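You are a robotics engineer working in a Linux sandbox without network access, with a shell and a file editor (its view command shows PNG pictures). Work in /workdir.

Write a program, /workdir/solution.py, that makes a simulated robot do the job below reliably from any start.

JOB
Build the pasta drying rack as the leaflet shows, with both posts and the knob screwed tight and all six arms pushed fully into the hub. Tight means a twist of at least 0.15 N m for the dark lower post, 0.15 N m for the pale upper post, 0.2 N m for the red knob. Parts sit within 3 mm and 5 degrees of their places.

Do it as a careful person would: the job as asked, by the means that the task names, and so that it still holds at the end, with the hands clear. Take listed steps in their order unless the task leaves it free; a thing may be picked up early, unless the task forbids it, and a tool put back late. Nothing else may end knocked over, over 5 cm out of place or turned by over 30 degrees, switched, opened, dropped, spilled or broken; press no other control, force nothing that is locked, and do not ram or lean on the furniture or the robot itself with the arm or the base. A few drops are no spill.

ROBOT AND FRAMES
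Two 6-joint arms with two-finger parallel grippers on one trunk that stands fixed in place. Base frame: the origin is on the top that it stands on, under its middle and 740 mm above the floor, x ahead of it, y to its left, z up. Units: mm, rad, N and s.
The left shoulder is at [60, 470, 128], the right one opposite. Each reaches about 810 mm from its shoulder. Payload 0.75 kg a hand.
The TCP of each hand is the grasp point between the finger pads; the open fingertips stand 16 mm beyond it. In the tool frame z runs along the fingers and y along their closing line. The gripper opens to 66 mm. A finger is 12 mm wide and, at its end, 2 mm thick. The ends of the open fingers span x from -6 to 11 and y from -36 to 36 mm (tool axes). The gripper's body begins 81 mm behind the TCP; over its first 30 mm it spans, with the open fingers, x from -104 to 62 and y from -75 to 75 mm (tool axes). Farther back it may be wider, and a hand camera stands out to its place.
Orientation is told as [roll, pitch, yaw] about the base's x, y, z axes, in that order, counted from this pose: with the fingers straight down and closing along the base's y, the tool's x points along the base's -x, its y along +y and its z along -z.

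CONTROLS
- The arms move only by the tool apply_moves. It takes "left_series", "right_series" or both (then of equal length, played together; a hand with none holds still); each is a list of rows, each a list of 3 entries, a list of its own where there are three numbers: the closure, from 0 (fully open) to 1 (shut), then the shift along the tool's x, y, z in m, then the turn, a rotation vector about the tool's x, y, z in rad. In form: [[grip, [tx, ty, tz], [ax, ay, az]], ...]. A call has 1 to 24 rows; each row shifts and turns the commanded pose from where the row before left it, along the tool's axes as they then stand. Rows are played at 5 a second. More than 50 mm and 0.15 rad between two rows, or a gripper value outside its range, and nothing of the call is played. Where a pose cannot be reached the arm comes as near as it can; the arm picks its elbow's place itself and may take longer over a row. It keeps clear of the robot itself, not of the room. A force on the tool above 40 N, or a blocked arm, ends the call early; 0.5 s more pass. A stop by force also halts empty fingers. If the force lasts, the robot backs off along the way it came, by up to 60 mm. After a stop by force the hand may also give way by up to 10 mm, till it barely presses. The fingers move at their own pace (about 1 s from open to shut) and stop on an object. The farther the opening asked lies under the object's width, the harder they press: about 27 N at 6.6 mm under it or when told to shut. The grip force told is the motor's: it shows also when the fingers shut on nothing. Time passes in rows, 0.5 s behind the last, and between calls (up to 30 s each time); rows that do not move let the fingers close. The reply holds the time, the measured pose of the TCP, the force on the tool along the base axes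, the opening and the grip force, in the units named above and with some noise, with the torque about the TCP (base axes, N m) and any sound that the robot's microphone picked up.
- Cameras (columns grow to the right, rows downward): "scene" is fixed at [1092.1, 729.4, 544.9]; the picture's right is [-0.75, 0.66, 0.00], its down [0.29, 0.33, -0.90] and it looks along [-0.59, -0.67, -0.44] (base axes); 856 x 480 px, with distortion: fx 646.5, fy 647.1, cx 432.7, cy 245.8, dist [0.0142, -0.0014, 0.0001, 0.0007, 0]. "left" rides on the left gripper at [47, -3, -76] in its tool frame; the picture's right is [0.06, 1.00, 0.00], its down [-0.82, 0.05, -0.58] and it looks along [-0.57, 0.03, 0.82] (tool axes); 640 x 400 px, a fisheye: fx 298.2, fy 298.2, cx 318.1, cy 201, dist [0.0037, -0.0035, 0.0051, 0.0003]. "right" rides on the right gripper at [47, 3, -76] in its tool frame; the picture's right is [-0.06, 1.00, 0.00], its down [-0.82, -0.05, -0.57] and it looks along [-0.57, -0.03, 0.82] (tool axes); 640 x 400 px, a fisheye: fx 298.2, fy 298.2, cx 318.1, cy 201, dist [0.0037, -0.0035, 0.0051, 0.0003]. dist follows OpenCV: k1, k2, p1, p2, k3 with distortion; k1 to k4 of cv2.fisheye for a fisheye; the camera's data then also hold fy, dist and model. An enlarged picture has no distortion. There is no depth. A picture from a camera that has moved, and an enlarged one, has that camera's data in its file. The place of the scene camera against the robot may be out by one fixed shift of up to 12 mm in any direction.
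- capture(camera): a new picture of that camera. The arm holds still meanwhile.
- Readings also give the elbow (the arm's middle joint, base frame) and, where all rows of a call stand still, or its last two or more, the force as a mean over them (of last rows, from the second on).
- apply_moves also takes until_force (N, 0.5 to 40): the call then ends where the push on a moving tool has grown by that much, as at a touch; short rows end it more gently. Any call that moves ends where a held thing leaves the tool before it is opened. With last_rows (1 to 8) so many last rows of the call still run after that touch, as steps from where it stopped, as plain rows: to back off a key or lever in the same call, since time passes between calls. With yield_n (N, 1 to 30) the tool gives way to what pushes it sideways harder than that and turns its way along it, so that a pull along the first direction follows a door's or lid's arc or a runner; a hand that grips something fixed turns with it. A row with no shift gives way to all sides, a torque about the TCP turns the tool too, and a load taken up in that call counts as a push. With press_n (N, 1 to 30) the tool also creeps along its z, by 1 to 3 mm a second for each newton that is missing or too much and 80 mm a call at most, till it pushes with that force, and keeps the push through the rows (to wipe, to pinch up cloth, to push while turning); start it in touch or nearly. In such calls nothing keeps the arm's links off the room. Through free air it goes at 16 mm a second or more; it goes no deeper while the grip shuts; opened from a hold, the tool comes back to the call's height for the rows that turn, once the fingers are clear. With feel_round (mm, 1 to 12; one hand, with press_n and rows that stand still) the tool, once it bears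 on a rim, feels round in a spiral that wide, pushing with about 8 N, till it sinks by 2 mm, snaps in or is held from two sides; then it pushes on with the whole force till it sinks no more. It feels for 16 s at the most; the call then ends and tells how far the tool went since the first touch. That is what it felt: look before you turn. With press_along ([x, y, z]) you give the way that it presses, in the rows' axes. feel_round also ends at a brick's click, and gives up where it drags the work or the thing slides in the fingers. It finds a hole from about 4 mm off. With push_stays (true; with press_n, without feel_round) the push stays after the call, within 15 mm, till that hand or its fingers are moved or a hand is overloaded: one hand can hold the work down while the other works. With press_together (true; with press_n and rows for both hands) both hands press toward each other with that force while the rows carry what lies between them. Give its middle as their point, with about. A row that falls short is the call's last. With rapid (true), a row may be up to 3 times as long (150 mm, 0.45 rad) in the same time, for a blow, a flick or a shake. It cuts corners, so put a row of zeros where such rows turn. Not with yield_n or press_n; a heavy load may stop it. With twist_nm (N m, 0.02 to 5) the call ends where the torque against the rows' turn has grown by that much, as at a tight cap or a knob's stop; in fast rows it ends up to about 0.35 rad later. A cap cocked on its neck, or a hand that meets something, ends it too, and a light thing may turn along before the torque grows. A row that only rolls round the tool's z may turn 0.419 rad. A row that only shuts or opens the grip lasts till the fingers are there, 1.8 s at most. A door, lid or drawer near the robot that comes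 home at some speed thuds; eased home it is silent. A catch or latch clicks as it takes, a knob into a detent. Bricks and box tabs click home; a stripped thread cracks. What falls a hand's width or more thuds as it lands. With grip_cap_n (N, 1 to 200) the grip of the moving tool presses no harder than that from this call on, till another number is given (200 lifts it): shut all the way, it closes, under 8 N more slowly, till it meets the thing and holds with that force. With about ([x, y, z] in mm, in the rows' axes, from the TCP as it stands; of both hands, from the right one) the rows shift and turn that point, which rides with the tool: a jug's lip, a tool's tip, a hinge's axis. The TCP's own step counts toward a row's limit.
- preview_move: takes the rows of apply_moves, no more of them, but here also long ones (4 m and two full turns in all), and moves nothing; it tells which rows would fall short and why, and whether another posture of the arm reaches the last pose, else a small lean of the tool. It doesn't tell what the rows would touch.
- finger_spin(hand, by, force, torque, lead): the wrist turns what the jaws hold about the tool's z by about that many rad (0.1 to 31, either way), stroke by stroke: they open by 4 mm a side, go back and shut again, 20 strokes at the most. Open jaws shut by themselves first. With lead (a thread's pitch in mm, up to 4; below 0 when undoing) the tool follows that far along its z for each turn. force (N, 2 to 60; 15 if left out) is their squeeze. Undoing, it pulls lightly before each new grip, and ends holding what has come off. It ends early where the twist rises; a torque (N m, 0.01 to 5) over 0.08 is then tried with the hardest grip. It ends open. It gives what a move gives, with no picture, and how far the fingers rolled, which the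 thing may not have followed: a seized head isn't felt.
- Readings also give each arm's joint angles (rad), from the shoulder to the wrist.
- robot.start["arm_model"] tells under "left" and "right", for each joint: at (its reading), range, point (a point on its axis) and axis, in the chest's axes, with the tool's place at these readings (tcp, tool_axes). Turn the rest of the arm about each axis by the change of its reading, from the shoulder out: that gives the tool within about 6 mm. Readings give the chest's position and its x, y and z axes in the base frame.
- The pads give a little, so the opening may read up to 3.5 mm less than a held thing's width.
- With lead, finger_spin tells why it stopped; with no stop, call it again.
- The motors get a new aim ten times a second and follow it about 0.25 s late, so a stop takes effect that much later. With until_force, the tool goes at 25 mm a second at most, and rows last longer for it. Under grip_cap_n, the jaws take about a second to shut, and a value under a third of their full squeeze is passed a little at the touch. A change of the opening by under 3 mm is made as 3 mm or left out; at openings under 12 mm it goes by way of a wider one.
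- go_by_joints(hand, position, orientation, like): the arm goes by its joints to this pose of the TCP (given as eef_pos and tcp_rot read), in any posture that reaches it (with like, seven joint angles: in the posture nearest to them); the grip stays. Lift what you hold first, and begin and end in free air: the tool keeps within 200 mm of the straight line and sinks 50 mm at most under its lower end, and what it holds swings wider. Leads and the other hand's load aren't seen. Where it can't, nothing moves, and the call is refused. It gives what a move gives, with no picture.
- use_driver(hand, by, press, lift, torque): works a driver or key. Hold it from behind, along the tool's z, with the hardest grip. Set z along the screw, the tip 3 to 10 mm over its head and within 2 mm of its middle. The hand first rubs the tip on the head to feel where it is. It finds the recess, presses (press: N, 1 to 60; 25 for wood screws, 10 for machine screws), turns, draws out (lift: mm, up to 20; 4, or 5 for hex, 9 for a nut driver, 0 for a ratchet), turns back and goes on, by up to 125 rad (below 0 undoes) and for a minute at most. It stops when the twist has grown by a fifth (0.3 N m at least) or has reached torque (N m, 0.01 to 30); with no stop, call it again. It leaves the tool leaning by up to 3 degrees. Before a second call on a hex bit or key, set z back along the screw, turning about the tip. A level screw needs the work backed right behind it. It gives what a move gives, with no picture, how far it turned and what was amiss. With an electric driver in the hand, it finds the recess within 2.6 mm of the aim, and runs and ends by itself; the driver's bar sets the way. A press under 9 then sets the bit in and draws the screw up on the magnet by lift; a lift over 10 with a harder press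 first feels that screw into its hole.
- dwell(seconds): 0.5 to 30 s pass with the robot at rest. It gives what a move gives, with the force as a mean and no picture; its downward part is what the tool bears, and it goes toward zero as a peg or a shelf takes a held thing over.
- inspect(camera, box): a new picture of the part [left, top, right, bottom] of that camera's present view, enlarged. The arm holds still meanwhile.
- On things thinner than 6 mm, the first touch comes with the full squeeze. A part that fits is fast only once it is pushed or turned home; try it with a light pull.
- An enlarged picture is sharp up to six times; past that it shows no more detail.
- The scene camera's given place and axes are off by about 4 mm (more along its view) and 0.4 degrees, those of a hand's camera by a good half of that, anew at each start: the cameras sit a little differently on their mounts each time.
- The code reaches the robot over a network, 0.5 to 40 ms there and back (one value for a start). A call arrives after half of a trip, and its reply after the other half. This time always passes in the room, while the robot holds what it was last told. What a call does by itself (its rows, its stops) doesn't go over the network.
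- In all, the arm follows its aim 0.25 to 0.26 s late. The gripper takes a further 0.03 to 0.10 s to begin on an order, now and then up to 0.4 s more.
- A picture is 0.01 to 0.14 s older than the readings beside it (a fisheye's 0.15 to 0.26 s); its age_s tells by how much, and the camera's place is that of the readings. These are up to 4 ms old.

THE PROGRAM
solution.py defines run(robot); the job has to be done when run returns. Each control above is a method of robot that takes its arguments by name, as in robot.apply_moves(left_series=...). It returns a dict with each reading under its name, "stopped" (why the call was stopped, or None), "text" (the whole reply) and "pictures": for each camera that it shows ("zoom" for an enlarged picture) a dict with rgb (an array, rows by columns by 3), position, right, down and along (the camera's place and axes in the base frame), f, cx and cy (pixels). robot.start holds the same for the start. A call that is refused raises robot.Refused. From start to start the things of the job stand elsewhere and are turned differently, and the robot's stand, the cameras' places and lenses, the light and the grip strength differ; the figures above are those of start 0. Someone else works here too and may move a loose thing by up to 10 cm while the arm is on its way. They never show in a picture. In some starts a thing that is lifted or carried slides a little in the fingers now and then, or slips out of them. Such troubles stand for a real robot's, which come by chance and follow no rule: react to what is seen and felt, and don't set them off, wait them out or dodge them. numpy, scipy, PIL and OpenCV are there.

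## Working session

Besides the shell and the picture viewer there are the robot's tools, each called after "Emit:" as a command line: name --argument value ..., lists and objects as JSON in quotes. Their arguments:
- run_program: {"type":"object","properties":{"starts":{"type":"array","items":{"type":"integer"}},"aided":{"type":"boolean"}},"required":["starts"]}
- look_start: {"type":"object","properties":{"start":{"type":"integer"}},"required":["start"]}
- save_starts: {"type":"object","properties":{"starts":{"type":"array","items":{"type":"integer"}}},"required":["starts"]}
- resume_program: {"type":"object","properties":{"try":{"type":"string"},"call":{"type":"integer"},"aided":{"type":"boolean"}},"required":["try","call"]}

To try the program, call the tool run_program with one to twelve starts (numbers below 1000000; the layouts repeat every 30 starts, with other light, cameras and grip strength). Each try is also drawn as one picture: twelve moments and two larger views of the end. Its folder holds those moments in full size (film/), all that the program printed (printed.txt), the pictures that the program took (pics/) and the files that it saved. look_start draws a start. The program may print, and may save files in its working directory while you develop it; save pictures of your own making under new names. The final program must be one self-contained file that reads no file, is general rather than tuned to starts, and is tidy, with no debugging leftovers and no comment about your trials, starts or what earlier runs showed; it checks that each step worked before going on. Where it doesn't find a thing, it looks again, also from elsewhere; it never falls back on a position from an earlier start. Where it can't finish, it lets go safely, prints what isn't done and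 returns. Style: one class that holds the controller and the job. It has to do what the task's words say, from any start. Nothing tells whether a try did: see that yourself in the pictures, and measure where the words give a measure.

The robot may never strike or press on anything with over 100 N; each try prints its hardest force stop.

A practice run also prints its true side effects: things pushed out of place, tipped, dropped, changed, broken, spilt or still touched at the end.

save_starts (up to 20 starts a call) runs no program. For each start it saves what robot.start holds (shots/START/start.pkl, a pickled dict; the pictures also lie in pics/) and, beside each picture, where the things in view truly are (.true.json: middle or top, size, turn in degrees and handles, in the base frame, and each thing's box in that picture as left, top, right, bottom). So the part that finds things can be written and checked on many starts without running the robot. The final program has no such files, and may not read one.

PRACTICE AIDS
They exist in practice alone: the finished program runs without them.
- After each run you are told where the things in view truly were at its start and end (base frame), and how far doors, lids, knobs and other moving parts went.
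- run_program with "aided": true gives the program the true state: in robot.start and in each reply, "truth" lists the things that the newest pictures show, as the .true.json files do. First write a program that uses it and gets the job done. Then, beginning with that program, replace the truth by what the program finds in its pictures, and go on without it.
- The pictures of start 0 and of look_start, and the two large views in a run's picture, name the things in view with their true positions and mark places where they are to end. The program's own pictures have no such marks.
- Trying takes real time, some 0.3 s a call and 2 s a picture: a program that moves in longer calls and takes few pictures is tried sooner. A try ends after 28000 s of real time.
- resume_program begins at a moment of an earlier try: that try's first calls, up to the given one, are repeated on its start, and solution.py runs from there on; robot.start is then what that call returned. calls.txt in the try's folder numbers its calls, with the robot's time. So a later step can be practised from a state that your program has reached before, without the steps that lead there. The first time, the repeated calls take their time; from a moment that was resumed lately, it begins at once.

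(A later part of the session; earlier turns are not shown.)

```bash
cd /workdir && cat src/a_head.py src/b_shapes.py src/c_views.py
```

```text
"""Builds the pasta drying rack with two soft arms, guided by fitting the parts' outlines to camera pictures."""
from types import SimpleNamespace as Record

import cv2
import numpy as np
from scipy.spatial import cKDTree
from scipy.spatial.transform import Rotation

EX, EY, EZ = np.eye(3)
DOWN = np.diag([-1.0, 1.0, -1.0])
rad = np.radians
norm = np.linalg.norm


# ---------------------------------------------------------------- poses (4 x 4 matrices, mm)

def unit(v):
    return v / (norm(v, axis=-1, keepdims=True) + 1e-12)


def turn(v):
    """Rotation matrix of a rotation vector."""
    angle = float(np.sqrt(v[0] * v[0] + v[1] * v[1] + v[2] * v[2]))
    if angle < 1e-12:
        return np.eye(3)
    k = np.array([[0, -v[2], v[1]], [v[2], 0, -v[0]], [-v[1], v[0], 0]]) / angle
    return np.eye(3) + np.sin(angle) * k + (1 - np.cos(angle)) * k @ k


def rotvec(r):
    return Rotation.from_matrix(r[:3, :3]).as_rotvec()


def pose(p=(0, 0, 0), r=None):
    t = np.eye(4)
    t[:3, 3] = p
    if r is not None:
        t[:3, :3] = r
    return t


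def inv(t):
    return pose(-t[:3, :3].T @ t[:3, 3], t[:3, :3].T)


def apply(t, points):
    return np.asarray(points, float) @ t[:3, :3].T + t[:3, 3]


def shifted(t, d):
    return pose(t[:3, 3] + d, t[:3, :3])


def turned(t, v, about):
    """The pose t turned by the rotation vector v about a point, all in the base frame."""
    r = turn(v)
    return pose(r @ (t[:3, 3] - about) + about, r @ t[:3, :3])


def swing(a, b):
    """The shortest rotation vector that takes direction a to direction b."""
    axis = np.cross(a, b)
    return unit(axis) * np.arctan2(norm(axis), np.dot(a, b))


def frame(z, x):
    """Axes with the given z and an x as near as possible to the given one."""
    z = unit(np.asarray(z, float))
    y = unit(np.cross(z, x))
    return np.column_stack([np.cross(y, z), y, z])


def heading(angle):
    return np.array([np.cos(angle), np.sin(angle), 0.0])


def azimuth(v):
    return float(np.arctan2(v[1], v[0]))


def wrap(angle, period=2 * np.pi):
    return (angle + period / 2) % period - period / 2


def blend(a, b, s):
    return pose(a[:3, 3] + s * (b[:3, 3] - a[:3, 3]), a[:3, :3] @ turn(s * rotvec(a[:3, :3].T @ b[:3, :3])))


# ---------------------------------------------------------------- the parts' shapes

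def stud(base, top):
    return [(3.8, base, "steel"), (3.8, top - 1.0, "steel"), (3.0, top, "steel"), (0, top, "steel")]


def lathe(material, points, tip=()):
    return [(r, z, material) for r, z in points] + list(tip)


# Turned profiles (radius, height, material of the stretch that ends there), bottom to top.
PROFILES = {
    "foot": lathe("marble", [(0, 3), (80, 3), (80, 21.5), (77.5, 24), (3.8, 24)], stud(24, 37)[1:]),
    "dark": lathe("dark", [(0, 0), (17, 0), (17, 15), (14.5, 23), (14.5, 88), (16, 94), (16, 100), (3.8, 100)],
                  stud(100, 113)[1:]),
    "pale": lathe("pale", [(0, 0), (13.5, 0), (13.5, 15), (12, 22), (12, 82), (15, 88), (15, 90), (6, 90), (6, 123),
                           (4.5, 124.5), (3.8, 124.5)], stud(124.5, 137)[1:]),
    "knob": lathe("red", [(0, 0), (12, 0), (12, 14), (17, 18), (17, 28), (12, 33), (0, 33)]),
    "hub": lathe("dark", [(30, 26), (15, 26), (15, 36), (6.5, 36), (6.5, 30)]),
    "arm": lathe("pale", [(0, -70), (4.9, -70), (6, -68.8), (6, 68.8), (4.9, 70), (0, 70)]),
}
HUB_FLAT, HUB_SIDE, HOLE_Z, HOLE_MOUTH, HOLE_BORE = 30.0, 26.0, 13.0, 7.8, 6.2
HOLES = np.array([heading(rad(60 * k)) for k in range(6)])
TRAY_HALF, TRAY_CORNER, TRAY_RIM, TRAY_FLOOR = np.array([140.0, 110.0]), 16.0, 13.2, 5.0
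SPAN = {"foot": (0, 37, 80), "dark": (0, 113, 17), "pale": (0, 137, 15), "knob": (0, 33, 17), "hub": (0, 36, 35),
        "arm": (-70, 70, 6), "tray": (0, TRAY_RIM, 175), "finger": (0, 16, 12), "leaflet": (0, 265, 250)}
THICKNESS = {"foot": 15, "dark": 8, "pale": 6, "knob": 8, "hub": 8, "arm": 4, "tray": 15, "finger": 3, "leaflet": 5}
ROUGHNESS = {"tray": 2.0, "leaflet": 2.5, "foot": 0.3}
NAMES = {"foot": "foot", "dark": "lower post", "pale": "upper post", "hub": "hub", "knob": "knob", "arm": "wooden arm"}
CRADLES_X, CRADLE_Z = (-4, 46, 96), 23.0
LEAFLET_HALF, LEAFLET_DEPTH, LEAFLET_LENGTH, LEAFLET_EDGE = 211.0, 193.0, 302.0, np.array([0, 0, 5.0])
LEAFLET_UP, LEAFLET_OUT = np.array([-0.5, 0, 0.866]), np.array([0.866, 0, 0.5])
# Cylinders (radius, bottom, top) that together enclose each part.
CYLINDERS = {"foot": [(80, 0, 24), (4, 24, 37)], "dark": [(17, 0, 23), (14.5, 23, 88), (16, 88, 100), (4, 100, 113)],
             "pale": [(13.5, 0, 22), (12, 22, 82), (15, 82, 90), (6, 90, 137)], "knob": [(12, 0, 15), (17, 15, 33)],
             "hub": [(34.6, 0, 26), (15, 26, 36)], "arm": [(6, -70, 70)]}
COLOUR_OF = {"foot": "marble", "dark": "dark", "pale": "pale", "knob": "red", "hub": "dark", "arm": "pale",
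             "tray": "blue", "finger": "black", "leaflet": "marble"}
# The corners of a fingertip as its own camera sees them, with y counted from the pad.
FINGERTIP = np.array([(12.9, 8.9, -2.7), (9.6, 1.2, 14.25), (9.35, 0.0, 14.8), (-0.4, 0.0, 14.55), (-6.3, 1.3, -2.7)])


def part(kind, *links):
    return Record(kind=kind, links=list(links), at=chained(links))


def middle(body):
    low, high, _ = SPAN[body.kind]
    return apply(body.at, [0, 0, (low + high) / 2])


def bound(kind):
    low, high, radius = SPAN[kind]
    return float(np.hypot((high - low) / 2, radius))


def tray_distance(p):
    d = np.abs(p[..., :2]) - TRAY_HALF + TRAY_CORNER
    return norm(np.maximum(d, 0), axis=-1) + np.minimum(d.max(-1), 0) - TRAY_CORNER


def cylinder_distance(p, radius, low, high):
    d = np.stack([np.hypot(p[..., 0], p[..., 1]) - radius, np.abs(p[..., 2] - (low + high) / 2) - (high - low) / 2], -1)
    return norm(np.maximum(d, 0), axis=-1) + np.minimum(d.max(-1), 0)


def distance(body, points):
    """How far the points lie outside a body, in mm."""
    p = apply(inv(body.at), points)
    x, y, z = np.moveaxis(p, -1, 0)
    if body.kind == "leaflet":
        d = np.stack([(p - LEAFLET_EDGE) @ LEAFLET_OUT, np.abs(y) - LEAFLET_HALF, z - SPAN["leaflet"][1],
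                      -x - LEAFLET_DEPTH], -1)
        return norm(np.maximum(d, 0), axis=-1) + np.minimum(d.max(-1), 0)
    if body.kind == "tray":
        edge = tray_distance(p)
        rim = np.hypot(edge + 2, np.maximum(z + 2 - TRAY_RIM, 0)) - 2
        cradles = np.stack([np.abs((np.clip(x, -28, 120) + 29) % 50 - 25) + np.abs(x - np.clip(x, -28, 120)) - 10,
                            np.abs(np.abs(y) - 45) - 4, z - CRADLE_Z], -1)
        peg = cylinder_distance(p - [-90, 55 * np.sign(body.at[1, 3]), 0], 3.5, 0, 20)
        return np.min([rim, np.maximum(edge, z - TRAY_FLOOR), norm(np.maximum(cradles, 0), axis=-1), peg], axis=0)
    return np.min([cylinder_distance(p, *piece) for piece in CYLINDERS[body.kind]], axis=0)


def skin(kind):
    """Points all over a part, in its own frame."""
    around = np.array([heading(rad(30 * k)) for k in range(12)])
    return np.vstack([around[::1 if radius > 10 else 3] * radius + EZ * z for radius, low, high in CYLINDERS[kind]
                      for z in np.linspace(low, high, int((high - low) / 14) + 2)])


def inside(kind, p, depth):
    """Which points (in the part's own frame) lie that deep within it."""
    z = p[..., 2]
    low, high, _ = SPAN[kind]
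    within = (z > low + depth) & (z < high - depth)
    if kind == "tray":
        return within & (tray_distance(p) < -depth) & ((z < TRAY_FLOOR - depth) | (tray_distance(p) > depth - 4))
    r = np.hypot(p[..., 0], p[..., 1])
    if kind == "hub":
        flat = np.abs(p @ HOLES[:3].T).max(-1)
        return within & (r > 6.5 + depth) & (((flat < HUB_FLAT - depth) & (z < HUB_SIDE - depth)) | (r < 15 - depth))
    radii, heights = np.array([row[:2] for row in PROFILES[kind][1:-1]]).T
    heights = heights + 1e-4 * np.arange(len(heights))
    return within & (r < np.minimum(np.interp(z - depth, heights, radii), np.interp(z + depth, heights, radii)) - depth)


def line_points(a, b, outward, step):
    n = max(1, int(norm(b - a) / step))
    s = (np.arange(n) + 0.5) / n
    return a + s[:, None] * (b - a), np.tile(unit(b - a), (n, 1)), np.tile(outward, (n, 1))


def ring(radius, step):
    n = int(np.clip(2 * np.pi * radius / step, 10, 160))
    a = (np.arange(n) + 0.5) * 2 * np.pi / n
    return np.column_stack([np.cos(a), np.sin(a), 0 * a]), np.column_stack([-np.sin(a), np.cos(a), 0 * a])


def lathe_outline(profile, eye, step):
    rz = np.array([row[:2] for row in profile], float)
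    along = unit(np.diff(rz, axis=0))
    normal = np.column_stack([along[:, 1], -along[:, 0]])
    reach, bearing = np.hypot(eye[0], eye[1]), azimuth(eye)
    for i, (nr, nz) in enumerate(normal):
        if nr < 0.3 or norm(rz[i + 1] - rz[i]) < 2.5:
            continue
        c = (nr * rz[i, 0] - nz * (eye[2] - rz[i, 1])) / (nr * reach + 1e-9)
        for side in (-1, 1) if abs(c) < 1 else ():
            e = heading(bearing + side * np.arccos(c))
            ends = [e * r + EZ * z for r, z in rz[i:i + 2]]
            yield *line_points(*ends, e * nr + EZ * nz, step), True, profile[i + 1][2]
    for i in range(1, len(rz) - 1):
        bend = along[i - 1, 0] * along[i, 1] - along[i - 1, 1] * along[i, 0]
        if rz[i, 0] < 2 or bend <= 0:
            continue
        e, tangent = ring(rz[i, 0], step)
        p = e * rz[i, 0] + EZ * rz[i, 1]
        faces = [e * nr + EZ * nz for nr, nz in normal[i - 1:i + 1]]
        front = [(face * unit(eye - p)).sum(1) for face in faces]
        rim = (front[0] > 0) != (front[1] > 0)
        crease = (np.minimum(*front) > 0.12) & (bend > 0.5)
        for keep, is_rim in ((rim, True), (crease, False)):
            yield p[keep], tangent[keep], (faces[0] + faces[1])[keep], is_rim, profile[i][2]


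def hub_outline(eye, step):
    corners = [heading(rad(60 * k - 30)) * HUB_FLAT / np.cos(rad(30)) for k in range(7)]
    front = HOLES @ eye > HUB_FLAT
    top = EZ * HUB_SIDE
    for k in range(6):
        a, b, out = corners[k], corners[k + 1], HOLES[k]
        edges = [(a, b, out - EZ, eye[2] < 0), (a + top, b + top, out + EZ, eye[2] > HUB_SIDE),
                 (a, a + top, out + HOLES[k - 1], front[k - 1])]
        for start, end, outward, other in edges:
            if front[k] or other:
                yield *line_points(start, end, outward, step), bool(front[k] != other), "dark"
        centre = out * HUB_FLAT + EZ * HOLE_Z
        if unit(eye - centre) @ out > 0.3:
            e, tangent = ring(HOLE_MOUTH, step * 0.7)
            axes = frame(out, EZ)
            yield centre + e @ axes.T * HOLE_MOUTH, tangent @ axes.T, e @ axes.T, False, "dark"


def tray_outline(eye, step):
    """On the far sides the round rim shows against the table, on the near sides the foot of the wall."""
    bead = 2.0
    inner = TRAY_HALF - TRAY_CORNER
    points, outward = [], []
    for k in range(4):
        centre = np.append(inner * [(1, 1), (-1, 1), (-1, -1), (1, -1)][k], 0)
        following = np.append(inner * [(-1, 1), (-1, -1), (1, -1), (1, 1)][k], 0)
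        for a in (22, 45, 68):
            outward.append(heading(rad(90 * k + a)))
            points.append(centre)
        side = line_points(centre, following, heading(rad(90 * k + 90)), step * 1.5)
        points += list(side[0])
        outward += list(side[2])
    outward = np.array(outward)
    p = np.array(points) + outward * (TRAY_CORNER - bead) + EZ * (TRAY_RIM - bead)
    tangent = np.cross(EZ, outward)
    normal = unit(np.cross(tangent, eye - p))
    normal *= np.sign((normal * outward).sum(1))[:, None]
    near = normal[:, 2:] < -0.15
    yield np.where(near, p * [1, 1, 0] + outward * 1.3 + EZ * 1.5, p + normal * (bead + 0.4)), tangent, normal, True, "blue"


def leaflet_outline(step):
    corners = [LEAFLET_EDGE + EY * LEAFLET_HALF * side + LEAFLET_UP * LEAFLET_LENGTH * top
               for side, top in ((-1, 0), (1, 0), (1, 1), (-1, 1))]
    for k, outward in enumerate((-LEAFLET_UP, EY, LEAFLET_UP, -EY)):
        yield *line_points(corners[k], corners[(k + 1) % 4], outward, step), True, "marble"


def finger_outline(step):
    for a, b, outward in zip(FINGERTIP, FINGERTIP[1:], (EX, EZ, EZ - EY, -EX - EY)):
        yield *line_points(a, b, outward, step), True, "black"


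def outline(kind, eye, step):
    """Points, tangents and outward directions of the edges that show from eye, all in the part's frame."""
    if kind == "tray":
        pieces = list(tray_outline(eye, step))
    elif kind == "leaflet":
        pieces = list(leaflet_outline(step))
    elif kind == "finger":
        pieces = list(finger_outline(step))
    else:
        pieces = list(lathe_outline(PROFILES[kind], eye, step))
        if kind == "hub":
            pieces += list(hub_outline(eye, step))
    counts = [len(piece[0]) for piece in pieces]
    return Record(point=np.vstack([piece[0] for piece in pieces]), tangent=np.vstack([piece[1] for piece in pieces]),
                  outward=np.vstack([piece[2] for piece in pieces]),
                  rim=np.repeat([piece[3] for piece in pieces], counts),
                  material=np.repeat([piece[4] for piece in pieces], counts))


def hidden(points, eye, bodies):
    """Which points one of the bodies hides from eye."""
    ray, length = unit(eye - points), norm(eye - points, axis=1)
    result = np.zeros(len(points), bool)
    for body in bodies:
        if body.kind == "leaflet":
            far, near = (apply(inv(body.at), p) - LEAFLET_EDGE for p in (points, eye))
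            crossing = far + (near - far) * ((far @ LEAFLET_OUT) / ((far - near) @ LEAFLET_OUT))[:, None]
            result |= ((far @ LEAFLET_OUT * np.sign(near @ LEAFLET_OUT) < -2) & (np.abs(crossing[:, 1]) < LEAFLET_HALF)
                       & (np.abs(crossing @ LEAFLET_UP - LEAFLET_LENGTH / 2) < LEAFLET_LENGTH / 2))
            continue
        centre, radius = middle(body), bound(body.kind) + 1
        nearest = ((centre - points) * ray).sum(1)
        half = np.sqrt(np.maximum(radius ** 2 - ((centre - points) ** 2).sum(1) + nearest ** 2, 0))
        start, end = np.maximum(nearest - half, 0.8), np.minimum(nearest + half, length)
        test = (end > start) & ~result
        if body.kind in ("tray", "finger") or not test.any():
            continue
        s = np.linspace(0, 1, 48) ** 1.5
        depth = start[test, None] + (end - start)[test, None] * s
        samples = apply(inv(body.at), points[test, None] + ray[test, None] * depth[..., None])
        result[test] = inside(body.kind, samples, 0.25).any(1)
    return result


# ---------------------------------------------------------------- pictures

def make_view(picture):
    axes = np.column_stack([picture["right"], picture["down"], picture["along"]]).astype(float)
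    return Record(rgb=np.asarray(picture["rgb"]), told=pose(picture["position"], Rotation.from_matrix(axes).as_matrix()),
                  focal=np.array([picture["f"], picture.get("fy", picture["f"])], float),
                  centre=np.array([picture["cx"], picture["cy"]], float), model=picture.get("model", "pinhole"),
                  dist=np.asarray(picture.get("dist", np.zeros(5)), float))


def to_pixels(view, local):
    """Pixels of points given in the camera's own frame."""
    xy, z = local[..., :2], local[..., 2:]
    k = view.dist
    if view.model == "fisheye":
        r = norm(xy, axis=-1, keepdims=True) + 1e-9
        t = np.arctan2(r, z)
        xy = xy / r * t * (1 + t ** 2 * (k[0] + t ** 2 * (k[1] + t ** 2 * (k[2] + t ** 2 * k[3]))))
    else:
        xy = xy / np.maximum(z, 1.0)
        if view.model == "radial":
            x, y = xy[..., 0], xy[..., 1]
            r2 = np.minimum(x * x + y * y, 2.0)
            gain = 1 + r2 * (k[0] + r2 * (k[1] + r2 * k[4]))
            xy = np.stack([x * gain + 2 * k[2] * x * y + k[3] * (r2 + 2 * x * x),
                           y * gain + k[2] * (r2 + 2 * y * y) + 2 * k[3] * x * y], -1)
    return view.centre + xy * view.focal


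def project(view, camera, points):
    return to_pixels(view, apply(inv(camera), points))


def in_picture(view, pixels, margin=0.0):
    size = np.array(view.rgb.shape[1::-1])
    fits = ((pixels >= margin) & (pixels <= size - 1 - margin)).all(-1)
    if view.model == "fisheye":
        fits &= norm(pixels - view.centre, axis=-1) < 1.07 * view.focal[0] - margin
    return fits


def sample(image, pixels):
    flat = pixels.reshape(-1, 2).astype(np.float32)
    grid = np.pad(flat, ((0, -len(flat) % 512 or 512), (0, 0))).reshape(-1, 512, 2)
    values = cv2.remap(image, grid, None, cv2.INTER_LINEAR, borderMode=cv2.BORDER_REPLICATE)
    return values.reshape((-1,) + image.shape[2:])[:len(flat)].reshape(pixels.shape[:-1] + image.shape[2:])


# Colours as (ln red/green, ln green/blue, ln brightness) against the table's: mean, spread, slope of first on second.
COLOURS = [
    ("table", (0.0, 0.0, -0.05), (0.018, 0.03, 0.22), 0.3),
    ("table", (0.01, 0.02, -0.6), (0.025, 0.06, 0.35), 0.3),
    ("marble", (-0.05, -0.12, 0.1), (0.022, 0.04, 0.25), 0.3),
    ("marble", (-0.03, -0.06, -0.3), (0.022, 0.05, 0.3), 0.3),
    ("blue", (-0.25, -0.37, -0.7), (0.04, 0.07, 0.4), 0.6),
    ("pale", (0.11, 0.14, -0.1), (0.03, 0.07, 0.3), 0.45),
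    ("pale", (0.17, 0.23, -0.6), (0.035, 0.1, 0.3), 0.45),
    ("dark", (0.28, 0.05, -1.2), (0.05, 0.14, 0.4), 0.4),
    ("dark", (0.11, -0.08, -0.5), (0.04, 0.05, 0.3), 0.4),
    ("red", (0.9, 0.0, -0.9), (0.18, 0.14, 0.5), 0.0),
    ("black", (-0.03, -0.03, -1.6), (0.04, 0.12, 0.5), 0.3),
]
MATERIALS = ["table", "marble", "blue", "pale", "dark", "red", "black"]


def colour_coordinates(rgb, table):
    v = np.log(rgb + np.float32(4)) - np.log(table + 4).astype(np.float32)
    return v[..., 0] - v[..., 1], v[..., 1] - v[..., 2], v @ np.float32([0.3, 0.5, 0.2])


def table_colour(view):
    """The colour of the table top in a camera's whole picture."""
    grid = np.mgrid[345:690:4, -560:560:4, 0:1].reshape(3, -1).T
    pixels = project(view, view.told, grid)
    rgb = sample(view.rgb, pixels[in_picture(view, pixels, 3)]).astype(float)
    a, b, _ = colour_coordinates(rgb, np.ones(3))
    plain = (rgb.max(1) > 100) & (a + b > 0.1) & (a < 0.2)
    return np.median(rgb[plain], axis=0) if plain.sum() > 200 else None


def read_picture(view, table):
    """Adds to a view the chance of each material at each pixel, and the image in which edges are sought."""
    a, b, y = colour_coordinates(cv2.GaussianBlur(view.rgb.astype(np.float32), (0, 0), 0.8), table)
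    plain = (np.abs(a) < 0.03) & (np.abs(b) < 0.05) & (y > -0.5)
    if plain.mean() > 0.05:
        y = y - np.percentile(y[plain], 65)
    noise = 0.012 * np.exp(-np.clip(y, -2.5, 0) * 0.8)
    chance = {name: 0 for name in MATERIALS}
    for name, mean, spread, slope in COLOURS:
        sa, sb = np.hypot(spread[0], noise), np.hypot(spread[1], noise)
        d = ((a - mean[0] - slope * (b - mean[1])) / sa) ** 2 + ((b - mean[1]) / sb) ** 2 + ((y - mean[2]) / spread[2]) ** 2
        chance[name] = chance[name] + (1 + d / 12) ** -7 / (sa * sb * spread[2])
    total = sum(chance.values()) + 0.5
    view.chance = {name: (value / total).astype(np.float32) for name, value in chance.items()}
    v = np.log(view.rgb.astype(np.float32) + 25)
    view.tones = cv2.GaussianBlur(v + 1.5 * (v - v.mean(2, keepdims=True)), (0, 0), 0.6)
    return view
```

```bash
cd /workdir && cat src/d_fit.py src/e_arm.py src/f_grasps.py
```

```text
# ---------------------------------------------------------------- what is known, and how surely

def make_belief():
    """A Kalman filter over links. A link is a pose (six unknowns, along its own axes) or an arm (twelve: a lasting
    and a wandering error of each joint's reading). Cameras and parts are placed by chains of links."""
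    return Record(links=[], covariance=np.zeros((0, 0)))


def link(at, belief=None, arm=None):
    item = Record(at=at.copy(), belief=belief, arm=arm, errors=np.zeros(12))
    if belief is not None:
        first, size = len(belief.covariance), 12 if arm else 6
        item.index = slice(first, first + size)
        belief.links.append(item)
        belief.covariance = np.pad(belief.covariance, (0, size))
    return item


def chained(links):
    t = np.eye(4)
    for item in links:
        t = t @ item.at
    return t


def blur(item, shift, tilt, axes=np.eye(3), about=None):
    """Makes a link less sure by a shift (mm) and a tilt (degrees); axes and about are in the link's parent frame."""
    r = item.at[:3, :3].T @ axes
    lever = np.zeros(3) if about is None else -apply(inv(item.at), about)
    turns = r * rad(tilt)
    factor = np.block([[r * shift, np.cross(turns.T, lever).T], [np.zeros((3, 3)), turns]])
    item.belief.covariance[item.index, item.index] += factor @ factor.T


def reset(item, at):
    """Gives a link a new pose, and drops all that was known of it."""
    item.at = at.copy()
    item.belief.covariance[item.index] = 0
    item.belief.covariance[:, item.index] = 0


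def place_tool(item):
    item.at = forward(item.arm, item.arm.q + item.errors[:6] + item.errors[6:])


def let_wander(item, keep):
    """Keeps only that share of what was known about an arm's wandering errors."""
    part, covariance = slice(item.index.start + 6, item.index.stop), item.belief.covariance
    item.errors[6:] *= keep
    covariance[part] *= keep
    covariance[:, part] *= keep
    covariance[part, part] += np.diag((1 - keep ** 2) * JOINT_WANDER ** 2)
    place_tool(item)


def snapshot(belief):
    return [(item.at.copy(), item.errors.copy()) for item in belief.links], belief.covariance.copy()


def restore(belief, state, drift=None):
    """Sets the belief back to a snapshot, or to that far from it."""
    belief.covariance = state[1].copy()
    for item, (at, errors) in zip(belief.links, state[0]):
        d = np.zeros(12) if drift is None else drift[item.index]
        if item.arm:
            item.errors = errors + d
            place_tool(item)
        else:
            item.at = at @ pose(d[:3], turn(d[3:6]))


def sensitivity(belief, links, points, directions):
    """How far points that ride on a chain of links move along the directions, for each unknown."""
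    rows, t = np.zeros((len(points), len(belief.covariance))), np.eye(4)
    for item in links:
        t = t @ item.at
        if item.belief is belief:
            twist = np.hstack([directions, np.cross(points - t[:3, 3], directions)])
            if item.arm:
                rows[:, item.index] = np.tile(twist @ jacobian(item.arm, item.arm.q + item.errors[:6]), 2)
            else:
                rows[:, item.index] = (twist.reshape(-1, 2, 3) @ t[:3, :3]).reshape(-1, 6)
    return rows


def spread(belief, links, others, point, directions=np.eye(3)):
    """The largest standard deviation (mm) of a point on one chain of links against another chain."""
    points = np.tile(point, (len(directions), 1))
    rows = sensitivity(belief, links, points, directions) - sensitivity(belief, others, points, directions)
    return float(np.sqrt(max(np.linalg.eigvalsh(rows @ belief.covariance @ rows.T)[-1], 0.0)))


# ---------------------------------------------------------------- fitting outlines to pictures

def visible_outline(view, body, bodies, spacing=5.0):
    camera = chained(view.links)
    eye = camera[:3, 3]
    if unit(middle(body) - eye) @ camera[:3, 2] < 0.1:
        return None
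    scale = view.focal[0] / max(norm(middle(body) - eye), 40.0)
    edge = outline(body.kind, apply(inv(body.at), eye), max(spacing / scale, bound(body.kind) / 45))
    world = apply(body.at, edge.point)
    pixel = project(view, camera, world)
    keep = in_picture(view, pixel, 4) & (unit(world - eye) @ camera[:3, 2] > 0.3)
    keep[keep] = ~hidden(world[keep], eye, bodies)
    if keep.sum() < 6:
        return None
    world, pixel = world[keep], pixel[keep]
    along, out = (project(view, camera, world + 0.05 * d[keep] @ body.at[:3, :3].T) - pixel
                  for d in (edge.tangent, edge.outward))
    along = unit(along)
    normal = np.column_stack([along[:, 1], -along[:, 0]])
    normal *= np.where((normal * out).sum(1) < 0, -1, 1)[:, None]
    beside = world + unit(edge.outward[keep]) @ body.at[:3, :3].T * 1.2
    backed = hidden(eye + (beside - eye) * 3, eye, [b for b in bodies if COLOUR_OF[b.kind] == COLOUR_OF[body.kind]])
    return Record(view=view, body=body, point=edge.point[keep], pixel=pixel, along=along, normal=normal, scale=scale,
                  rim=edge.rim[keep] & ~backed, material=edge.material[keep], share=keep.mean())


def material_chance(view, materials, pixels):
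    result = np.full(pixels.shape[:-1], 0.5, np.float32)
    for name in set(materials) - {"steel"}:
        result[materials == name] = sample(view.chance[name], pixels[materials == name])
    return result


def pixel_rows(belief, seen, normal):
    """The outline's pixels as the belief now has them, and how far each unknown moves them along the normals."""
    camera = chained(seen.view.links)
    world = apply(chained(seen.body.links), seen.point)
    local = apply(inv(camera), world)
    pixel = to_pixels(seen.view, local)
    slope = np.column_stack([((to_pixels(seen.view, local + 0.01 * e) - pixel) * normal).sum(1) / 0.01
                             for e in np.eye(3)]) @ camera[:3, :3].T
    return pixel, sensitivity(belief, seen.body.links, world, slope) - sensitivity(belief, seen.view.links, world, slope)


def thinned(seen, count):
    """At most about count points of an outline's rim, with the rarer directions favoured."""
    use = np.flatnonzero(seen.rim & (seen.material != "steel"))
    if len(use) > count:
        crowd = (np.abs(seen.normal[use] @ seen.normal[use].T) > 0.9).sum(1) ** -0.5
        use = use[np.unique(np.searchsorted(np.cumsum(crowd), (np.arange(count) + 0.5) / count * crowd.sum()))]
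    return Record(view=seen.view, body=seen.body, scale=seen.scale, point=seen.point[use], normal=seen.normal[use],
                  material=seen.material[use])


def search(belief, group):
    """Tries many states of the belief, along the few directions in which it leaves the outlines of one view most in
    doubt, for the one that best lays them on their colours. Returns that as rough matches, and how good it is."""
    group = [seen for seen in (thinned(seen, max(24, 110 // len(group))) for seen in group) if len(seen.point) >= 6]
    if not group:
        return [], 0.0
    parts = [[pixel_rows(belief, seen, axis) for axis in np.eye(2)] for seen in group]
    pixel = np.vstack([across[0] for across, _ in parts])
    rows = np.vstack([np.stack([across[1], down[1]], 1) for across, down in parts]).reshape(2 * len(pixel), -1)
    sizes, modes = np.linalg.eigh(rows @ belief.covariance @ rows.T)
    modes = (modes[:, -5:] * np.sqrt(np.maximum(sizes[-5:], 0))).T.reshape(5, -1, 2)
    doubt = np.sqrt((modes ** 2).sum((0, 2)).mean())
    if doubt < 1.5:
        return [], 0.0
    normal, material = (np.concatenate([getattr(seen, name) for seen in group]) for name in ("normal", "material"))
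    thickness = np.concatenate([np.full(len(seen.point), THICKNESS[seen.body.kind] * seen.scale) for seen in group])
    chance = np.random.default_rng(0)
    tried = np.zeros((1, 5))
    for width, count in ((1.4, int(np.clip(12 * doubt ** 2, 200, 2500))), (0.4, 400), (0.15, 250), (0.05, 150)):
        tried = np.vstack([tried, tried[np.arange(count) % len(tried)] + chance.normal(0, width, (count, 5))])
        at = pixel[:, None] + np.tensordot(tried, modes, 1).swapaxes(0, 1)
        depth = (normal * np.clip(np.minimum(0.5 * width * doubt, thickness), 1.5, None)[:, None])[:, None]
        gain = material_chance(group[0].view, material, at - depth) - material_chance(group[0].view, material, at + depth)
        score = gain.mean(0) - 0.003 * (tried ** 2).sum(1)
        tried = tried[np.argsort(-score)[:max(2, int(12 * width))]]
    targets = np.split(pixel + np.tensordot(tried[0], modes, 1), np.cumsum([len(seen.point) for seen in group])[:-1])
    matches = []
    for seen, target in zip(group, targets):
        noise = np.hypot(1.5, 0.12 * doubt)
        matches += [Record(view=seen.view, body=seen.body, point=seen.point, target=target, slack=4 * doubt + 6,
                           normal=np.tile(axis, (len(target), 1)), weight=np.full(len(target), 2 / len(pixel) / noise ** 2))
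                    for axis in np.eye(2)]
    return (matches if score.max() > 0.1 else []), float(score.max())


def find_edges(seen, span):
    """For each outline point the offset along its normal to the likeliest edge, and how sure that is."""
    steps = np.arange(-span - 4, span + 4.01, 0.5)
    line = seen.pixel[:, None] + seen.normal[:, None] * steps[:, None]
    tones = sum(sample(seen.view.tones, line + seen.along[:, None] * k) for k in (-1.5, 0, 1.5)) / 3
    own = material_chance(seen.view, seen.material, line)
    slope = norm(tones[:, 9:-7] - tones[:, 7:-9], axis=2)
    within, beyond = ((own[:, a:a + slope.shape[1]] + own[:, b:b + slope.shape[1]]) / 2 for a, b in ((1, 4), (12, 15)))
    covered = sample(seen.view.chance["black"], line[:, 3:3 + slope.shape[1]]) * (seen.body.kind != "finger")
    beyond = np.where(seen.rim[:, None], 1 - 0.8 * beyond, 0.3 + 0.7 * beyond)
    offsets = steps[8:-8]
    quality = slope ** 2 / (slope ** 2 + 0.035 ** 2) * np.minimum(0.15 + 1.5 * within, 1) * beyond * (1 - 0.8 * covered)
    quality[:, 1:-1] *= (slope[:, 1:-1] >= slope[:, 2:]) & (slope[:, 1:-1] >= slope[:, :-2])
    quality[:, [0, -1]] = 0
    pick = np.clip((quality * slope ** 0.3 * np.exp(-(offsets / span) ** 2)).argmax(1), 1, len(offsets) - 2)
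    rows = np.arange(len(pick))
    left, mid, right = (slope[rows, pick + k] for k in (-1, 0, 1))
    refined = np.clip(0.25 * (right - left) / np.maximum(2 * mid - left - right, 1e-6), -0.25, 0.25)
    return offsets[pick] + refined, quality[rows, pick] * np.where(seen.material == "steel", 0.5, 1.0)


def solve(belief, prior, drift, matches, rounds=3):
    """Moves the links so that outline points meet their edges (robust Gauss-Newton); returns their drift."""
    for _ in range(rounds):
        information, pull = np.zeros_like(prior[1]), np.zeros(len(drift))
        for seen in matches:
            pixel, rows = pixel_rows(belief, seen, seen.normal)
            miss = ((seen.target - pixel) * seen.normal).sum(1)
            weight = seen.weight / (1 + (miss / seen.slack) ** 2) ** 2
            information += rows.T @ (rows * weight[:, None])
            pull += rows.T @ (weight * miss)
        posterior = np.linalg.solve(np.eye(len(drift)) + prior[1] @ information, prior[1])
        drift = posterior @ (pull + information @ drift)
        restore(belief, prior, drift)
        belief.covariance = (posterior + posterior.T) / 2
    return drift


def fit(belief, views, bodies, others=(), spans=(3.0, 1.6, 0.8, 0.4, 0.0)):
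    """Updates the belief from the bodies' outlines in the views. Each body gets its support: how many of its
    outline's points were found, and how many lay open to view. The others only hide things."""
    everything = list(bodies) + [b for b in others if not any(b is body for body in bodies)]

    def outlines():
        for body in everything:
            body.at = chained(body.links)
        found = (visible_outline(view, body, everything) for view in views for body in bodies)
        return [seen for seen in found if seen is not None]

    prior, drift, rough = snapshot(belief), np.zeros(len(belief.covariance)), []
    for together in (True, False, False) if len(bodies) > 1 else (False, False):
        found = outlines()
        groups = [[seen for seen in found if seen.view is view] for view in views] if together else [[s] for s in found]
        fresh = [match for group in groups if group for match in search(belief, group)[0]]
        rough = [old for old in rough if not any(m.view is old.view and m.body is old.body for m in fresh)] + fresh
        if fresh:
            drift = solve(belief, prior, drift, rough)
        for item in (body.links[-1] for body in bodies if together and body.links[-1].belief is belief):
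            belief.covariance[item.index, item.index] += prior[1][item.index, item.index]
    for level, span in enumerate(spans):
        matches = outlines()
        for seen in matches:
            reach = np.ceil(min(max(span * seen.scale, 1 + len(spans) - level), 16.0))
            seen.offset, seen.quality = find_edges(seen, reach)
            seen.target = seen.pixel + seen.normal * seen.offset[:, None]
            noise = np.hypot(0.3, ROUGHNESS.get(seen.body.kind, 0.1) * seen.scale) + 0.25 * (reach - 2)
            seen.slack = max(0.8 * reach, 2.5 * noise)
            seen.weight = seen.quality * min(1.0, 30 / len(seen.pixel)) / noise ** 2
        drift = solve(belief, prior, drift, matches)
    for body in everything:
        body.at = chained(body.links)
    for body in bodies:
        body.support = np.zeros((len(views), 2))
    for seen in matches:
        pixel = project(seen.view, chained(seen.view.links), apply(seen.body.at, seen.point))
        miss = ((seen.target - pixel) * seen.normal).sum(1)
        good = (seen.quality > 0.3) & (np.abs(miss) < max(1.3, (0.3 + ROUGHNESS.get(seen.body.kind, 0.1)) * seen.scale))
        open_to_view = (sample(seen.view.chance["black"], pixel - 3 * seen.normal) < 0.5) | (seen.body.kind == "finger")
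        index = [view is seen.view for view in views].index(True)
        seen.body.support[index] = good.sum(), ((open_to_view & seen.rim & (seen.material != "steel")) | good).sum()


def confirmed(body):
    """Whether at least one view of the last fit bore the body out."""
    good, shown = body.support.T
    return bool(((good >= 14) & (good > 0.6 * shown)).any())

# ---------------------------------------------------------------- the arms' kinematics

JOINTS = [0, 1, 3, 4, 5, 6]
JOINT_ERROR, JOINT_WANDER = rad([1.0, 1.0, 1.2, 2.5, 2.5, 3.0]), rad([0.08, 0.12, 0.15, 0.2, 0.2, 0.2])


def about_y(a):
    c, s, o = np.cos(a), np.sin(a), np.zeros_like(a)
    return np.stack([c, o, s, o, o + 1, o, -s, o, c], -1).reshape(np.shape(a) + (3, 3))


def about_z(a):
    c, s, o = np.cos(a), np.sin(a), np.zeros_like(a)
    return np.stack([c, -s, o, s, c, o, o, o, o + 1], -1).reshape(np.shape(a) + (3, 3))


def make_arm(name, start):
    """Link lengths and conventions of one arm; joint angles are kept with the right arm's signs."""
    told = start["arm_model"][name]
    point, side = np.array(told["point"]), -np.sign(told["axis"][0][2])
    sign = np.array([-side, 1, 1, -side, 1, -side])
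    upper = point[3] - point[1]
    return Record(name=name, side=side, sign=sign, leaflet=None, shoulder=point[1] + start["chest position"],
                  upper=norm(upper), fore=norm(point[5] - point[3]), hand=norm(told["tcp"] - point[5]),
                  lean=np.arctan2(upper @ heading(sign[0] * told["at"][0]), upper[2]) - told["at"][1],
                  limits=np.sort(np.array(told["range"])[JOINTS] * sign[:, None], axis=1))


def skeleton(arm, q):
    """Elbow, wrist and tool pose at the joint angles q."""
    waist = about_z(q[0])
    elbow = arm.shoulder + waist @ about_y(q[1] + arm.lean)[:, 2] * arm.upper
    forearm = waist @ about_y(q[1] + q[2])
    wrist = elbow + forearm[:, 2] * arm.fore
    axes = forearm @ about_z(q[3]) @ about_y(q[4]) @ about_z(q[5])
    return elbow, wrist, pose(wrist + axes[:, 2] * arm.hand, axes)


def forward(arm, q):
    return skeleton(arm, q)[2]


def jacobian(arm, q):
    """Shift and turn of the tool (base axes) per radian of each joint."""
    elbow, wrist, tool = skeleton(arm, q)
    across = about_z(q[0])[:, 1]
    axes = np.array([EZ, across, across, unit(wrist - elbow), (tool[:3, :3] @ about_z(-q[5]))[:, 1], tool[:3, 2]])
    origins = np.array([arm.shoulder, arm.shoulder, elbow, wrist, wrist, wrist])
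    return np.vstack([np.cross(axes, tool[:3, 3] - origins).T, axes.T])


def inverse(arm, tools):
    """Joint angles (elbow up, wrist bent down) for tool poses, and by how many mm the wrist could reach farther."""
    d = tools[..., :3, 3] - tools[..., :3, 2] * arm.hand - arm.shoulder
    reach = norm(d, axis=-1)
    waist = np.arctan2(d[..., 1], d[..., 0])
    at_shoulder = np.arccos(np.clip((arm.upper ** 2 + reach ** 2 - arm.fore ** 2) / (2 * arm.upper * reach), -1, 1))
    bend = np.arccos(np.clip((reach ** 2 - arm.upper ** 2 - arm.fore ** 2) / (2 * arm.upper * arm.fore), -1, 1))
    shoulder = np.arccos(d[..., 2] / reach) - at_shoulder - arm.lean
    elbow = bend + arm.lean
    r = np.swapaxes(about_z(waist) @ about_y(shoulder + elbow), -1, -2) @ tools[..., :3, :3]
    q = np.stack([waist, shoulder, elbow, np.arctan2(r[..., 1, 2], r[..., 0, 2]), np.arccos(np.clip(r[..., 2, 2], -1, 1)),
                  np.arctan2(r[..., 2, 1], -r[..., 2, 0])], -1)
    return q, arm.upper + arm.fore - reach


# Balls that fill the arm: link (upper arm, forearm, wrist), share of its length, offset to the side, radius.
BONES = np.array([(0, s, side, 20) for s in np.linspace(0.2, 1, 11) for side in (-33, 0, 33)]
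                 + [(1, s, side * np.interp(s, (0.2, 0.65), (33, 5)), 20) for s in np.linspace(0.08, 0.56, 7) for side in (-1, 0, 1)]
                 + [(1, s, 0, 31) for s in np.linspace(0.64, 1, 5)] + [(2, s, 0, 40) for s in (0.33, 0.66, 1)])
BONE_RADII = BONES[:, 3]


def bones(arm, q, tools):
    waist = about_z(q[..., 0])
    elbow = arm.shoulder + (waist @ about_y(q[..., 1] + arm.lean))[..., 2] * arm.upper
    joints = np.stack([arm.shoulder + 0 * elbow, elbow, *(tools[..., :3, 3] - tools[..., :3, 2] * d for d in (arm.hand, 120))], -2)
    index, share = BONES[:, 0].astype(int), BONES[:, 1:2]
    return joints[..., index, :] * (1 - share) + joints[..., index + 1, :] * share + waist[..., None, :, 1] * BONES[:, 2:3]


def joints_for(arm, tools):
    """The readings at which the tool truly has these poses, and how awkward each is (infinite if out of reach)."""
    true, spare = inverse(arm, tools)
    q = true - arm.joints.errors[:6] - arm.joints.errors[6:]
    room = np.minimum(q - arm.limits[:, 0], arm.limits[:, 1] - q).min(-1)
    bend = q[..., 4]
    cost = (np.exp(-np.maximum(spare, 0) / 20) * 3 + np.exp(-np.maximum(room, 0) / 0.2) * 2 + 0.25 * q[..., 3] ** 2
            + 0.05 * q[..., 5] ** 2 + np.exp((0.25 - bend) / 0.2) * 2)
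    cost = np.where((spare > 2.5) & (room > 0.05) & (bend > 0.25), cost, np.inf)
    near = np.isfinite(cost)
    if arm.leaflet is not None:
        gap = (distance(arm.leaflet, bones(arm, true[near], tools[near])) - BONE_RADII).min(-1)
        cost[near] += np.where(gap > 5, 2 * np.exp(-np.maximum(gap, 0) / 12), np.inf)
    return q, cost


def true_pose(arm, q):
    return forward(arm, q + arm.joints.errors[:6] + arm.joints.errors[6:])


def box_points(low, high, step=18.0):
    axes = [np.linspace(a, b, int(np.ceil((b - a) / step)) + 1) for a, b in zip(low, high)]
    grid = np.stack(np.meshgrid(*axes), -1).reshape(-1, 3)
    return grid[(np.isclose(grid, low) | np.isclose(grid, high)).any(1)]


def finger_points():
    """Points over one finger, with y counted from its pad."""
    sections = np.array([(-70, -30, 30, 42), (-40, -29, 29, 33), (-3, -6.5, 13, 9), (15, -0.5, 9.5, 1.5)])
    levels = [(z, *(np.interp(z, sections[:, 0], sections[:, k]) for k in (1, 2, 3)))
              for z in (15, 10, 4, -3, -11, -20, -30, -42, -56)]
    return np.unique(np.vstack([box_points((low, 0, z), (high, thick, z), 14.0) for z, low, high, thick in levels]), axis=0)


FINGER = finger_points()
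HOUSING = np.vstack([box_points((-30, -72, -105), (30, 72, -72)), box_points((30, -20, -92), (62, 20, -66)),
                     box_points((-104, -25, -135), (-40, 25, -85))])


def arm_points(arm, q, opening):
    """Points over the arm and its hand, and the room (mm) that each needs round it."""
    q = q + arm.joints.errors[:6] + arm.joints.errors[6:]
    tool, finger = forward(arm, q), FINGER + EY * opening / 2
    points = np.vstack([apply(tool, np.vstack([finger, finger * [1, -1, 1], HOUSING])), bones(arm, q, tool)])
    return points, np.r_[np.zeros(2 * len(finger)), np.full(len(HOUSING), 7.0), BONE_RADII]

# ---------------------------------------------------------------- ways of holding the parts

# Where a part is gripped: height on its axis, width there, angles between the hand and that axis (degrees), and how far
# toward the fingertips the axis may pass (mm).
SLANTS = (25, 35, 45, 55, 65)
GRIPS = {
    "foot": [(33.5, 8, (10, 20, 30, 40, 50, 57, 63), (11,))],
    "dark": [(96, 32, (0,), (0,)), (60, 29, SLANTS[1:], (0, 6))],
    "pale": [(111, 12, (0,) + SLANTS, (2, 7, 11)), (44, 24, (55, 65, 75), (2, 7, 11))],
    "knob": [(22, 34, (0,), (0,)), (23, 34, SLANTS + (120, 135, 150), (0, 5, 9))],
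    "hub": [(33.5, 30, (0, 15, 25, 35, 45, 55), (11,)), (13, 60, (125, 140, 155), (3,))],
    "arm": [(along, 12, (60, 70, 80) if along > 0 else (100, 110, 120), (1, 6, 11)) for along in (-14, 14)],
}
PAD_X = 3.0


def grasps(body):
    """Tool poses in the part's frame, with their widths and costs."""
    up, found = body.at[2, :3], []
    for height, width, angles, depths in GRIPS[body.kind]:
        for angle in angles:
            if width == 2 * HUB_FLAT:
                arounds = rad(np.arange(30, 390, 60))
            elif abs(up[2]) < 0.9 and angle:
                arounds = azimuth(up) + rad(np.arange(-30, 31, 7.5))
            else:
                arounds = rad(np.arange(0, 360, 15))
            for around in arounds:
                z = -np.cos(rad(angle)) * EZ - np.sin(rad(angle)) * heading(around)
                for y in (heading(around + np.pi / 2), heading(around - np.pi / 2))[:2 if angle else 1]:
                    axes = np.column_stack([np.cross(y, z), y, z])
                    if z @ up < -0.42 and abs(y @ up) < 0.4:
                        found += [(pose(EZ * height - axes @ [PAD_X * (angle > 0), 0, depth], axes), width,
                                   0.06 * (depth - depths[0]) + 3 * abs(y @ up) + 1.5 * (1 + z @ up)) for depth in depths]
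    return found


def backed(tools, length):
    """The poses drawn back along the fingers."""
    return tools @ pose(-EZ * length)


def lifted(tools, height):
    return pose(EZ * height) @ tools


def spun(at, count=24):
    """A pose turned about its own z in even steps."""
    return np.array([at @ pose(r=turn(EZ * 2 * np.pi * k / count)) for k in range(count)])


def cone(tilt, count=36):
    """Tool poses that grip an upright axis at the origin with that tilt: clockwise from above, for both ways up."""
    z = np.array([np.sin(rad(tilt)), 0, -np.cos(rad(tilt))])
    first = [pose(r=np.column_stack([np.cross(y, z), y, z])) @ pose([-PAD_X * (tilt > 0), 0, -3]) for y in (EY, -EY)]
    return np.array([[pose(r=turn(-EZ * 2 * np.pi * k / count)) @ tool for k in range(count)] for tool in first])


TILTS = np.array([0, 8, 16, 24, 32, 40, 48, 56])
CONES = np.array([cone(tilt) for tilt in TILTS])
# On the finished rack: the height of each part's underside, and of the stud's tip that it goes onto.
SEATS = {"dark": (24.0, 37.0), "pale": (124.0, 137.0), "hub": (214.0, 261.0), "knob": (250.0, 261.0)}
# Where a part is gripped for screwing it: height on it and width.
COLLARS = {"dark": (96.0, 32.0), "pale": (89.0, 30.0), "knob": (23.0, 34.0)}
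PITCH, THREAD_LENGTH, THREAD_ANGLE = 1.25, 5.6, 1440


def ease_at(arm, points):
    """How awkward the handiest grip of an upright axis is at each of the points."""
    tools = np.array([pose(p) for p in points])[:, None, None, None] @ CONES[:, :, ::2]
    return (joints_for(arm, tools)[1].min((2, 3)) + (TILTS / 32) ** 2).min(1)
```

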